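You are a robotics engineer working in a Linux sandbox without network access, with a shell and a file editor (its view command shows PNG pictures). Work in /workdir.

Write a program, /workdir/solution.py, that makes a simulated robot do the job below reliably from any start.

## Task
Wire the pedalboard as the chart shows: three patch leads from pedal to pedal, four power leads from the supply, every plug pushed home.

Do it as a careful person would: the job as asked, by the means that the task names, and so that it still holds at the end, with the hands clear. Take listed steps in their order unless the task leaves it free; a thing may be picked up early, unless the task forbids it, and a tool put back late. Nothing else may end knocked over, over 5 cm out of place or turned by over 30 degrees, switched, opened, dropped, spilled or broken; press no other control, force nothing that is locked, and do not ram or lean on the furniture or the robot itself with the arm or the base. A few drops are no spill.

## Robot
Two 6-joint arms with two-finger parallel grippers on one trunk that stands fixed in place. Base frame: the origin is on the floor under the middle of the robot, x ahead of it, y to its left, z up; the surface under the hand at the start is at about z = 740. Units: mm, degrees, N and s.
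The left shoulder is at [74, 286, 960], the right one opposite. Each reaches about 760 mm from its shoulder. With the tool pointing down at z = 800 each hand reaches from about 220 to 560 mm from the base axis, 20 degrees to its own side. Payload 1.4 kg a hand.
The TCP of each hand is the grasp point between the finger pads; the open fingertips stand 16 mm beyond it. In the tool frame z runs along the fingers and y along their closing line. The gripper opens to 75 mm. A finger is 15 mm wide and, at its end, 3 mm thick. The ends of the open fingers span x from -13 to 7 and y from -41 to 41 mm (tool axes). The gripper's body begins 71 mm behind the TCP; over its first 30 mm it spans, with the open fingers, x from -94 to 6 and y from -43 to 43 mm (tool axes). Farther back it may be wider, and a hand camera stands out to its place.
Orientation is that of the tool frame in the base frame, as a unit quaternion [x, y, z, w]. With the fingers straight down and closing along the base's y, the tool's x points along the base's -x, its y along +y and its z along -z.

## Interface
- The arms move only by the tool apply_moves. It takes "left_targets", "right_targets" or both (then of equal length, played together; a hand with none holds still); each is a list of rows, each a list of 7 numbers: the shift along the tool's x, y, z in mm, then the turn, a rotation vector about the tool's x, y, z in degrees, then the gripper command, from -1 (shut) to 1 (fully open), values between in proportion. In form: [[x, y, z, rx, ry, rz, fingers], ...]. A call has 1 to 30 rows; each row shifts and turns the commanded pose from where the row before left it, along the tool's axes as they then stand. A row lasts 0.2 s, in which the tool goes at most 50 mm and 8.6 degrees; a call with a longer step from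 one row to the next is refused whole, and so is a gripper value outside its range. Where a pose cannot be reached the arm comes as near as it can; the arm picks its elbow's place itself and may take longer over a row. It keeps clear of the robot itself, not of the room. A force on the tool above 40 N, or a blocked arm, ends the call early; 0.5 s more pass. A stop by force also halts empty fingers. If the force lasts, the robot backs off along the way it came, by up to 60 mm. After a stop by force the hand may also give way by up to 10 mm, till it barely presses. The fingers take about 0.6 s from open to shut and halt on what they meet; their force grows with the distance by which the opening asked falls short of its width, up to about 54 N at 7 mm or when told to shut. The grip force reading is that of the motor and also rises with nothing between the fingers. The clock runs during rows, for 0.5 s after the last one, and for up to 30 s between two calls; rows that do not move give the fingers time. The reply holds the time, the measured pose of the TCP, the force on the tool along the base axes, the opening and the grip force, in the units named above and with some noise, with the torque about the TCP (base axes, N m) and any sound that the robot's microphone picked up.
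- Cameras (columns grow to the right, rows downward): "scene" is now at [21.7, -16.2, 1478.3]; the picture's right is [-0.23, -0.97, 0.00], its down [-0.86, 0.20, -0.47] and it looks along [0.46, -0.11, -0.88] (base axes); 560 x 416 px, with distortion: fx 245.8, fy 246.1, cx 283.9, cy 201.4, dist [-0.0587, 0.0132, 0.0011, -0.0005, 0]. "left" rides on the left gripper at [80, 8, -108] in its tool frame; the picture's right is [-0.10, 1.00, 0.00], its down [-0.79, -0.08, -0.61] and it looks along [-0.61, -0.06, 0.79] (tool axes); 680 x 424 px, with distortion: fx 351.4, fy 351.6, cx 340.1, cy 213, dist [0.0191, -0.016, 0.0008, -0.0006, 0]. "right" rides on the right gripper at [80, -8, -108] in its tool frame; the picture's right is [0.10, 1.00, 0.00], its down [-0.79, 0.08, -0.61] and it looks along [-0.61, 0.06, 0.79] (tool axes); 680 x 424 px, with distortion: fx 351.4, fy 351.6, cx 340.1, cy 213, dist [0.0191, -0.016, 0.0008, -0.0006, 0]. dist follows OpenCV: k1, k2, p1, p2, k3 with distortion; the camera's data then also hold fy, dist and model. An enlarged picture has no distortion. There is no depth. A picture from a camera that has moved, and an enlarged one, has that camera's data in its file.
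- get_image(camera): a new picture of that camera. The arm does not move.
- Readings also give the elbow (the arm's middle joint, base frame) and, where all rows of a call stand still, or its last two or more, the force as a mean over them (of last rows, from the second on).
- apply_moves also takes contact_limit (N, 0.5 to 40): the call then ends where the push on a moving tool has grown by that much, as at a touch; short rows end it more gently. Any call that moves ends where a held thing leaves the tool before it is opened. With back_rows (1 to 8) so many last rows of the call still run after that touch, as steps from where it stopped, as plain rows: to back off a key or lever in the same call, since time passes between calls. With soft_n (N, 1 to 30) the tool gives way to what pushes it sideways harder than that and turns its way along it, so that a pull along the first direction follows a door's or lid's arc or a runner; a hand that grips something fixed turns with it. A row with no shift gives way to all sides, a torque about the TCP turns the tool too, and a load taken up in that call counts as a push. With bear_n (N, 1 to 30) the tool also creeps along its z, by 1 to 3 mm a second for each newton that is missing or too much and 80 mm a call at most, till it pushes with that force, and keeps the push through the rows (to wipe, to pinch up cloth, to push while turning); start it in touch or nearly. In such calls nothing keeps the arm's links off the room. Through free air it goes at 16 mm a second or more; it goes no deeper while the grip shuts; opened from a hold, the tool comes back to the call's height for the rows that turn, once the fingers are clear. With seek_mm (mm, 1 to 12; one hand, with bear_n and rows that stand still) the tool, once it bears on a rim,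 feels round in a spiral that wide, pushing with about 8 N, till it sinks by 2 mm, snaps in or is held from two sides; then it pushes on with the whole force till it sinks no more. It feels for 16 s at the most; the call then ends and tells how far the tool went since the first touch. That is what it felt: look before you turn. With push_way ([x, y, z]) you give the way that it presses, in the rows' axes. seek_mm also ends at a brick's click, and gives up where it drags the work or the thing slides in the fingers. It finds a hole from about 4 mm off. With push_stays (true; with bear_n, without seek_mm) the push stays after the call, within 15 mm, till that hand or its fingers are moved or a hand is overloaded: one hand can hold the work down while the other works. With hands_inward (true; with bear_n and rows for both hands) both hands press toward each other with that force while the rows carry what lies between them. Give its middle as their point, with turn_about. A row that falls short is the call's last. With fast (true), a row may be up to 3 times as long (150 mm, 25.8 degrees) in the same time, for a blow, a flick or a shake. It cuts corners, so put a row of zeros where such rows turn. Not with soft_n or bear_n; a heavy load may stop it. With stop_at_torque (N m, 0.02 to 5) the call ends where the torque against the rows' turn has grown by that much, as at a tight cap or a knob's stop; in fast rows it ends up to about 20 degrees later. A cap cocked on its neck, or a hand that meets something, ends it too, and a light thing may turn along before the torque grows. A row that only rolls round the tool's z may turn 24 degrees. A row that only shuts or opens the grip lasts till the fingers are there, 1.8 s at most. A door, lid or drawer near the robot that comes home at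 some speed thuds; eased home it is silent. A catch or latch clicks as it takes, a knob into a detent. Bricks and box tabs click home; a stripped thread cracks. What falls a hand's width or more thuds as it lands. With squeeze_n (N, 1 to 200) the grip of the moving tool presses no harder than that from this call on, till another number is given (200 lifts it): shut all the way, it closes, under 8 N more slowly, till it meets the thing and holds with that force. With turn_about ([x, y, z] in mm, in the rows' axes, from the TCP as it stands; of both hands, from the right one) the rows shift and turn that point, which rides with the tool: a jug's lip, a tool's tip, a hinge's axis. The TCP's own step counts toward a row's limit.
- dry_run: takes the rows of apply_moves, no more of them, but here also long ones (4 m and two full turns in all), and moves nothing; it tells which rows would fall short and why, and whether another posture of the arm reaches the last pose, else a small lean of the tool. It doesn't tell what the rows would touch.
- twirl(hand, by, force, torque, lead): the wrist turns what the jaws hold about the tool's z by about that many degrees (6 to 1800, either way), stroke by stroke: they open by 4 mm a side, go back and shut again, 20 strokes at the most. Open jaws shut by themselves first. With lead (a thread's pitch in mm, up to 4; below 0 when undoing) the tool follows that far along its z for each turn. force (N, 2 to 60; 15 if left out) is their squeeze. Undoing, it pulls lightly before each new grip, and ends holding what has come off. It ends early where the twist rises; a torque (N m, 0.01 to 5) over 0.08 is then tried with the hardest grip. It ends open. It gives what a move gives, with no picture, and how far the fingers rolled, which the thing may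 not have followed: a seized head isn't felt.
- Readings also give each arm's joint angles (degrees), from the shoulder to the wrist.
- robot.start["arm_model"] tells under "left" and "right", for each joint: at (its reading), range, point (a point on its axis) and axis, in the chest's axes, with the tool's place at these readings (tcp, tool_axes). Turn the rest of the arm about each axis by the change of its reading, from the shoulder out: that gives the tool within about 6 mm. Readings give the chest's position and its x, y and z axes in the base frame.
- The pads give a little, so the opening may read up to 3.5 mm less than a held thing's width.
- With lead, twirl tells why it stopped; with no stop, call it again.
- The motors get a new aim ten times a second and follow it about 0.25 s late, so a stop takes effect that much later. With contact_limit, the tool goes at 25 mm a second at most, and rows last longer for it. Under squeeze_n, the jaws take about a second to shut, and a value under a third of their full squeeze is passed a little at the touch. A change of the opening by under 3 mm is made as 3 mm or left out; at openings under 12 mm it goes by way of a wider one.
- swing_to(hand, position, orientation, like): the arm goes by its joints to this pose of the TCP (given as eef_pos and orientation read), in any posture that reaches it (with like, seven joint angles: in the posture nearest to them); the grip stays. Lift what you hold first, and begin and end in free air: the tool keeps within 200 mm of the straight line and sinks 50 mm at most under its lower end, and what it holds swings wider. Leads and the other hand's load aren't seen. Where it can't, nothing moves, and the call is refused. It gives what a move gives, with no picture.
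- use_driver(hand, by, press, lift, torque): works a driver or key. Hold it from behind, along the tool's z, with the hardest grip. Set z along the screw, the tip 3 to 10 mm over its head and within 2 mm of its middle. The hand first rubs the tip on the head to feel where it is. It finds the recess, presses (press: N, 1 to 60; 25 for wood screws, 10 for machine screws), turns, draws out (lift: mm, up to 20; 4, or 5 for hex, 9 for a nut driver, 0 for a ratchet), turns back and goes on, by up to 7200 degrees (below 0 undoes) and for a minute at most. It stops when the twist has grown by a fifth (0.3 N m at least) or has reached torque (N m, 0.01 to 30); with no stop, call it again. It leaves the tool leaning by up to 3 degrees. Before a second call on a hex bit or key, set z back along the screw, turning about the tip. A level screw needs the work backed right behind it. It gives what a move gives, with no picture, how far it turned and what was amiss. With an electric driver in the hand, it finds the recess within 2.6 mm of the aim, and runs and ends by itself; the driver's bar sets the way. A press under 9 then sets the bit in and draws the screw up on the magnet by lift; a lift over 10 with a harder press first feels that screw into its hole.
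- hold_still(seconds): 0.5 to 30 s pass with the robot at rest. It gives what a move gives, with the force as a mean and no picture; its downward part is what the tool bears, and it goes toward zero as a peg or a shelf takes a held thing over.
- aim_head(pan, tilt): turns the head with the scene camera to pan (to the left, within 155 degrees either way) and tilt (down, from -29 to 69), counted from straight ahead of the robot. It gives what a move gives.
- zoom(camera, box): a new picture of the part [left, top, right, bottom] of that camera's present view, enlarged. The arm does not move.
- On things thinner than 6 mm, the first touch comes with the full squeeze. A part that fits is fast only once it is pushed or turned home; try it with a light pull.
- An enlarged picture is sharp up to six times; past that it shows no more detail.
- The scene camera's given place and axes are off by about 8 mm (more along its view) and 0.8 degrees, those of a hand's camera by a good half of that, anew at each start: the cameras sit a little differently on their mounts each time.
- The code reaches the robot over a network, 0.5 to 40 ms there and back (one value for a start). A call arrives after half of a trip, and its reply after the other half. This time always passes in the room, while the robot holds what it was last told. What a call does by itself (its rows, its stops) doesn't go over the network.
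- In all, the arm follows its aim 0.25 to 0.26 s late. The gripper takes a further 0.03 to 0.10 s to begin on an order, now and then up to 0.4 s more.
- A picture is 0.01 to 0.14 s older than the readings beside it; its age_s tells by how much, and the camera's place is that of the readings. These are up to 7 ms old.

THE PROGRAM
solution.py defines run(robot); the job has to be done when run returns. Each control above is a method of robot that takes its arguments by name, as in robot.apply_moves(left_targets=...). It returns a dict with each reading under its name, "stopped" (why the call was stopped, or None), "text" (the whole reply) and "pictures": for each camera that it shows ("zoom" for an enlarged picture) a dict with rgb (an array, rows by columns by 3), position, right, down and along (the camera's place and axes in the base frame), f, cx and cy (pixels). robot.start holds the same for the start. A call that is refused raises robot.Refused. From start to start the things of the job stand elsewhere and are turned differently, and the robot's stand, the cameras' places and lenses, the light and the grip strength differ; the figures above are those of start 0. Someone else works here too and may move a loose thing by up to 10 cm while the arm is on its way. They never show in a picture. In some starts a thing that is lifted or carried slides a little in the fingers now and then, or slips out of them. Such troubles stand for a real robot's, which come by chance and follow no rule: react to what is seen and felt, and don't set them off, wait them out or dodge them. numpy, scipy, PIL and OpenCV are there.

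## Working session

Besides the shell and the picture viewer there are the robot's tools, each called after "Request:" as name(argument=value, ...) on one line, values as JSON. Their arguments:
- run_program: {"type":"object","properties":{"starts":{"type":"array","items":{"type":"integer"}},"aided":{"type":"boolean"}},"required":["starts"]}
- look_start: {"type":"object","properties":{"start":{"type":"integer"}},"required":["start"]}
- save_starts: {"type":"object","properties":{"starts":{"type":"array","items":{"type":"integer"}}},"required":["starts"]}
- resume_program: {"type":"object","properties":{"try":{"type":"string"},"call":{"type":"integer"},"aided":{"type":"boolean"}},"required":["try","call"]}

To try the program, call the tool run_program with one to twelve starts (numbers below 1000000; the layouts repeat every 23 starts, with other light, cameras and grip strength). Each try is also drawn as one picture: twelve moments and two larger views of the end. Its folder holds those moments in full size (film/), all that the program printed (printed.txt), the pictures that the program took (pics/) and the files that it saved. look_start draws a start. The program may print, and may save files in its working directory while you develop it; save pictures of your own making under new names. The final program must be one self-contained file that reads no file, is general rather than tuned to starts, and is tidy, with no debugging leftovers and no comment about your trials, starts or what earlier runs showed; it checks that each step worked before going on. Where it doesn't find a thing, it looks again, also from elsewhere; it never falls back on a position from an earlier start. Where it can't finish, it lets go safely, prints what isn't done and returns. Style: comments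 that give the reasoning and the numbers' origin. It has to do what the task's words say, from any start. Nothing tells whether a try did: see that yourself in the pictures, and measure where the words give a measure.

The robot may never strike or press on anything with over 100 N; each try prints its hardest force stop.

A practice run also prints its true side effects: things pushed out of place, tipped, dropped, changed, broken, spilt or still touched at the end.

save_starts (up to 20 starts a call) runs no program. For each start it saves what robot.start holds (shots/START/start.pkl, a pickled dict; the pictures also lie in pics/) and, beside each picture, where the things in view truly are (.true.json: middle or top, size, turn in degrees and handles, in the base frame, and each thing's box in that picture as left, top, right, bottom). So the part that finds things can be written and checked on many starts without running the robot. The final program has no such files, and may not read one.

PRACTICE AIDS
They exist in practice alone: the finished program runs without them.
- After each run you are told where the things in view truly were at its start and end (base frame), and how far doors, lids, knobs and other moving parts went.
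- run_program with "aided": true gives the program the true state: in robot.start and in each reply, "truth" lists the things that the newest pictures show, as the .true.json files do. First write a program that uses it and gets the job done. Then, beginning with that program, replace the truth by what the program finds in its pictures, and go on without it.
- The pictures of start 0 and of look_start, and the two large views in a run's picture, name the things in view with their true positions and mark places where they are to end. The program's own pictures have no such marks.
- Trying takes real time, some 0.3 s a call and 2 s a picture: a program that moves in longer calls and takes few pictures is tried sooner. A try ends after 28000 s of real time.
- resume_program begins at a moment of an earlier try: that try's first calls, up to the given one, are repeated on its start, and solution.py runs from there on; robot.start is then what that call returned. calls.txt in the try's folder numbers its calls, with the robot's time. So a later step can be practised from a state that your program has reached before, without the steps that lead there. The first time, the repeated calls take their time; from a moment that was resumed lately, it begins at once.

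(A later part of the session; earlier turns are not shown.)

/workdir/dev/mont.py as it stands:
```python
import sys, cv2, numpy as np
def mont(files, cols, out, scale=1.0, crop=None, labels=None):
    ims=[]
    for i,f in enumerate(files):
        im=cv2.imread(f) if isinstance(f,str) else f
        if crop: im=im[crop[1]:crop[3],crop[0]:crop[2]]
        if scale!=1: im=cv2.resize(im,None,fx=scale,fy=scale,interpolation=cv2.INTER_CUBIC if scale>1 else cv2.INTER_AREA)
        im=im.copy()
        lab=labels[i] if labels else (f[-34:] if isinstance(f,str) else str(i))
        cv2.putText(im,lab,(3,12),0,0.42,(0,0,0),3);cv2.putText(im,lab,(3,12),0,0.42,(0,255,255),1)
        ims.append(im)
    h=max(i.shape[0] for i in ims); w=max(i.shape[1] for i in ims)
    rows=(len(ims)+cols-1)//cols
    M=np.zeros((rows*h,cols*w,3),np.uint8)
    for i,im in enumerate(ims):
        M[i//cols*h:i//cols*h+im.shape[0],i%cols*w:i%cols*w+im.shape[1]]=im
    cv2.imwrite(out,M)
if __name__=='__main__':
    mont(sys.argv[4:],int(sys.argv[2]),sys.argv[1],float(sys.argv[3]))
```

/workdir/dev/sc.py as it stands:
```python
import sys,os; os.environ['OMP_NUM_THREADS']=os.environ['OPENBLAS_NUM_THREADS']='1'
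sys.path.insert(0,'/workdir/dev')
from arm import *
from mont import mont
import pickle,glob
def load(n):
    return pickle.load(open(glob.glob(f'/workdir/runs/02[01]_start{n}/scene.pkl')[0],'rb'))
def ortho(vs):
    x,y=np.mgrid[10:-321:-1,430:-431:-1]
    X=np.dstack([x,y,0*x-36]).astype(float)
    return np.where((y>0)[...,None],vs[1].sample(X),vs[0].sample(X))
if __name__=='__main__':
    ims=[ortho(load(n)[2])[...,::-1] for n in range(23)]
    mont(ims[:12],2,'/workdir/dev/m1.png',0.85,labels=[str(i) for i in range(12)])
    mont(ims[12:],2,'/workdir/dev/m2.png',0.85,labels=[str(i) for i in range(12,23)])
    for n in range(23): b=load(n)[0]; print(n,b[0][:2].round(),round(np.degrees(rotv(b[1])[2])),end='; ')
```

View /workdir/dev/m1.png

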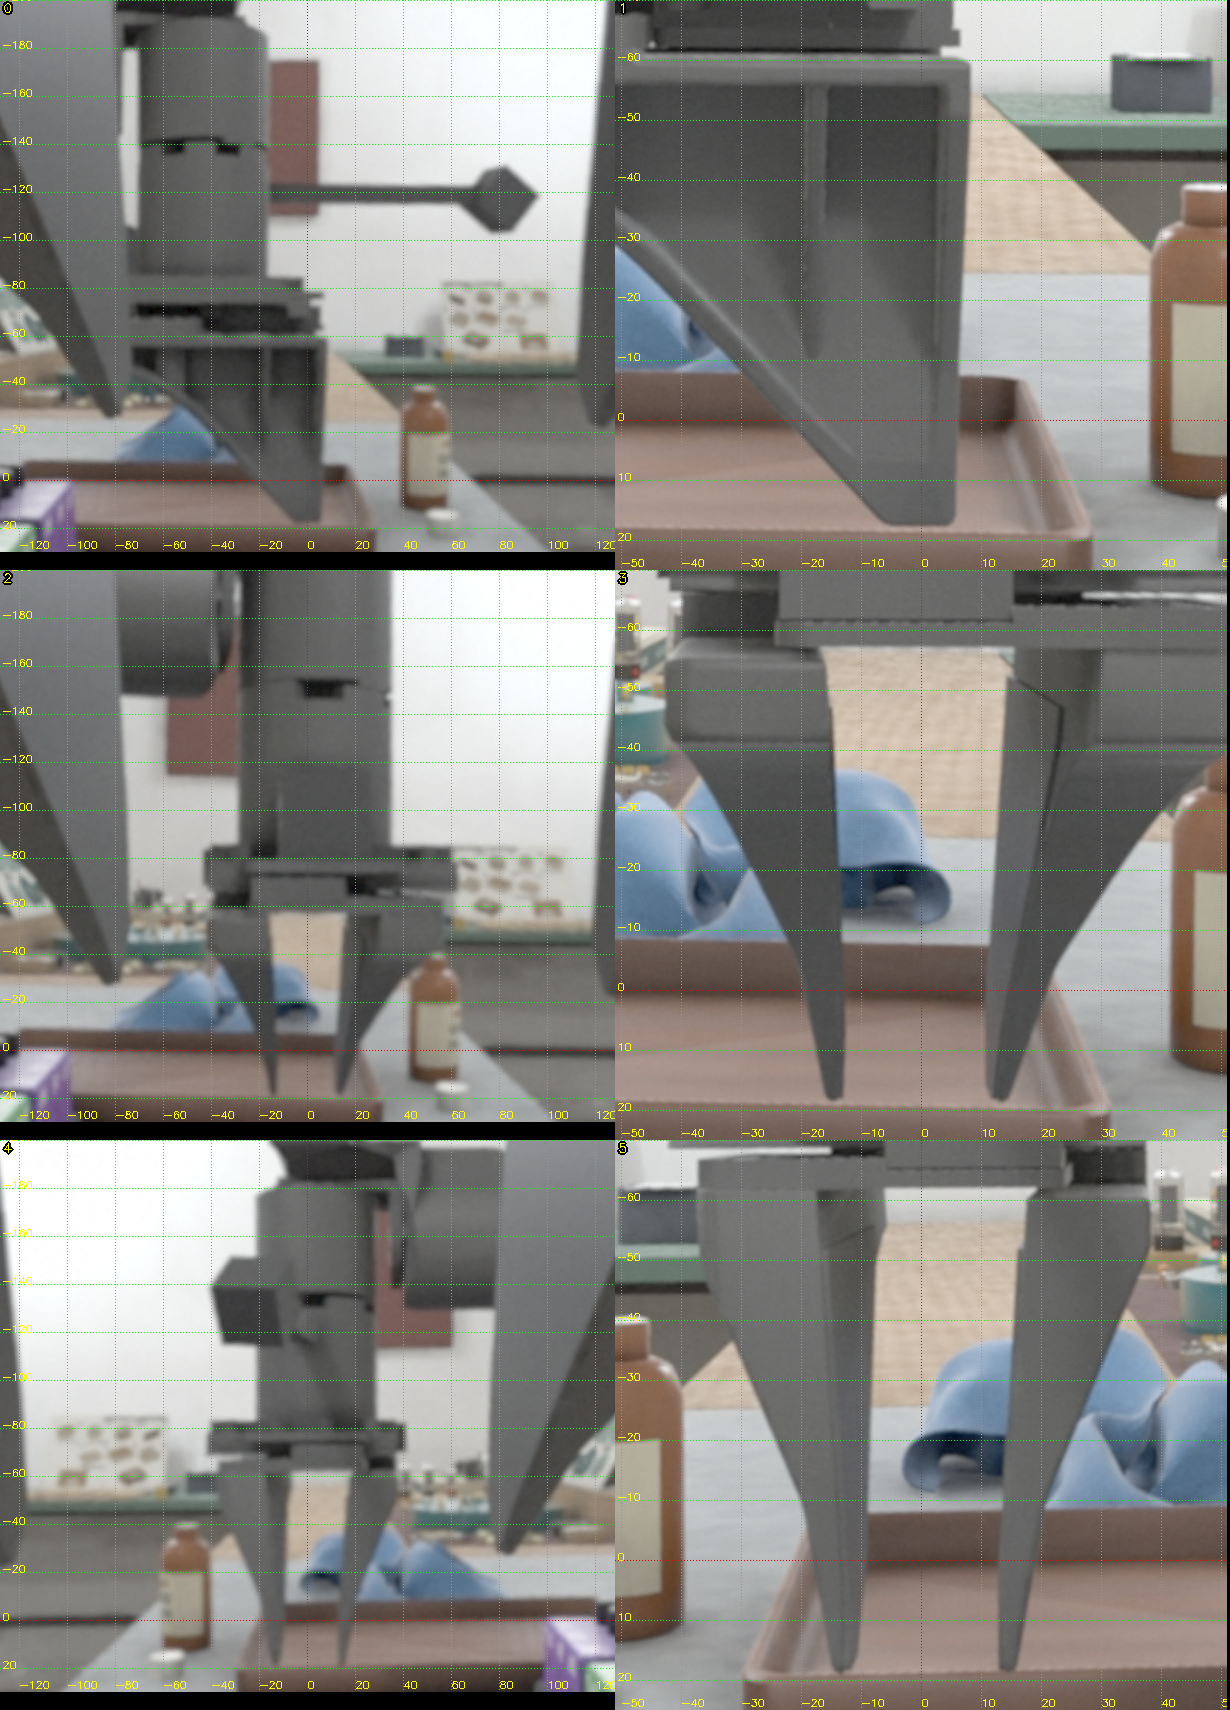

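```bash
cd /workdir && cat > dev/t3.py <<'E'
from sc import *
def feats(im):
    bg=cv2.medianBlur(im,45).astype(np.float32)+4
    L=np.log((im.astype(np.float32)+4)/bg)
    return L
ims=[]
for n in (0,2,5,11,12,13,16,22):
    im=ortho(load(n)[2]); L=feats(im)
    lum=L.mean(2); rb=L[...,0]-L[...,2]
    ims.append(im[...,::-1]); 
    ims.append(np.uint8(np.clip(np.dstack([128+lum*130]*3),0,255)))
    t=np.median(im[50:200,200:660].reshape(-1,3),0)
    sub=(slice(25,210),slice(120,700))
    print(n,t,'lum',np.percentile(lum[sub],[.1,.5,1,2,98,99,99.5,99.9]).round(2),'rb',np.percentile(rb[sub],[.1,.5,99.5,99.9]).round(2))
mont(ims,2,'/workdir/dev/m1.png',0.85)
E
python3 dev/t3.py
```

```text
0 [152. 144. 141.] lum [-1.34 -1.19 -1.07 -0.84  0.21  0.42  0.47  0.56] rb [-0.13 -0.08  1.28  1.56]
2 [87. 89. 91.] lum [-1.64 -1.3  -1.1  -0.85  0.31  0.48  0.57  0.68] rb [-1.25 -1.07  1.57  1.81]
5 [ 97.  99. 103.] lum [-1.39 -1.2  -1.07 -0.82  0.17  0.4   0.46  0.54] rb [-0.11 -0.08  1.25  1.54]
11 [122. 120. 115.] lum [-1.38 -1.18 -1.03 -0.76  0.17  0.4   0.48  0.58] rb [-0.28 -0.14  1.39  1.51]
12 [100. 109. 110.] lum [-1.65 -1.34 -1.18 -0.89  0.22  0.42  0.47  0.56] rb [-1.07 -0.73  1.48  1.72]
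13 [118. 128. 139.] lum [-1.52 -1.3  -1.15 -0.92  0.2   0.43  0.51  0.6 ] rb [-1.07 -0.2   1.44  1.64]
16 [123. 121. 117.] lum [-1.64 -1.37 -1.23 -0.94  0.16  0.4   0.46  0.57] rb [-0.15 -0.12  1.48  1.76]
22 [112. 116. 114.] lum [-1.57 -1.3  -1.15 -0.88  0.15  0.37  0.44  0.55] rb [-0.19 -0.11  1.49  1.72]
```

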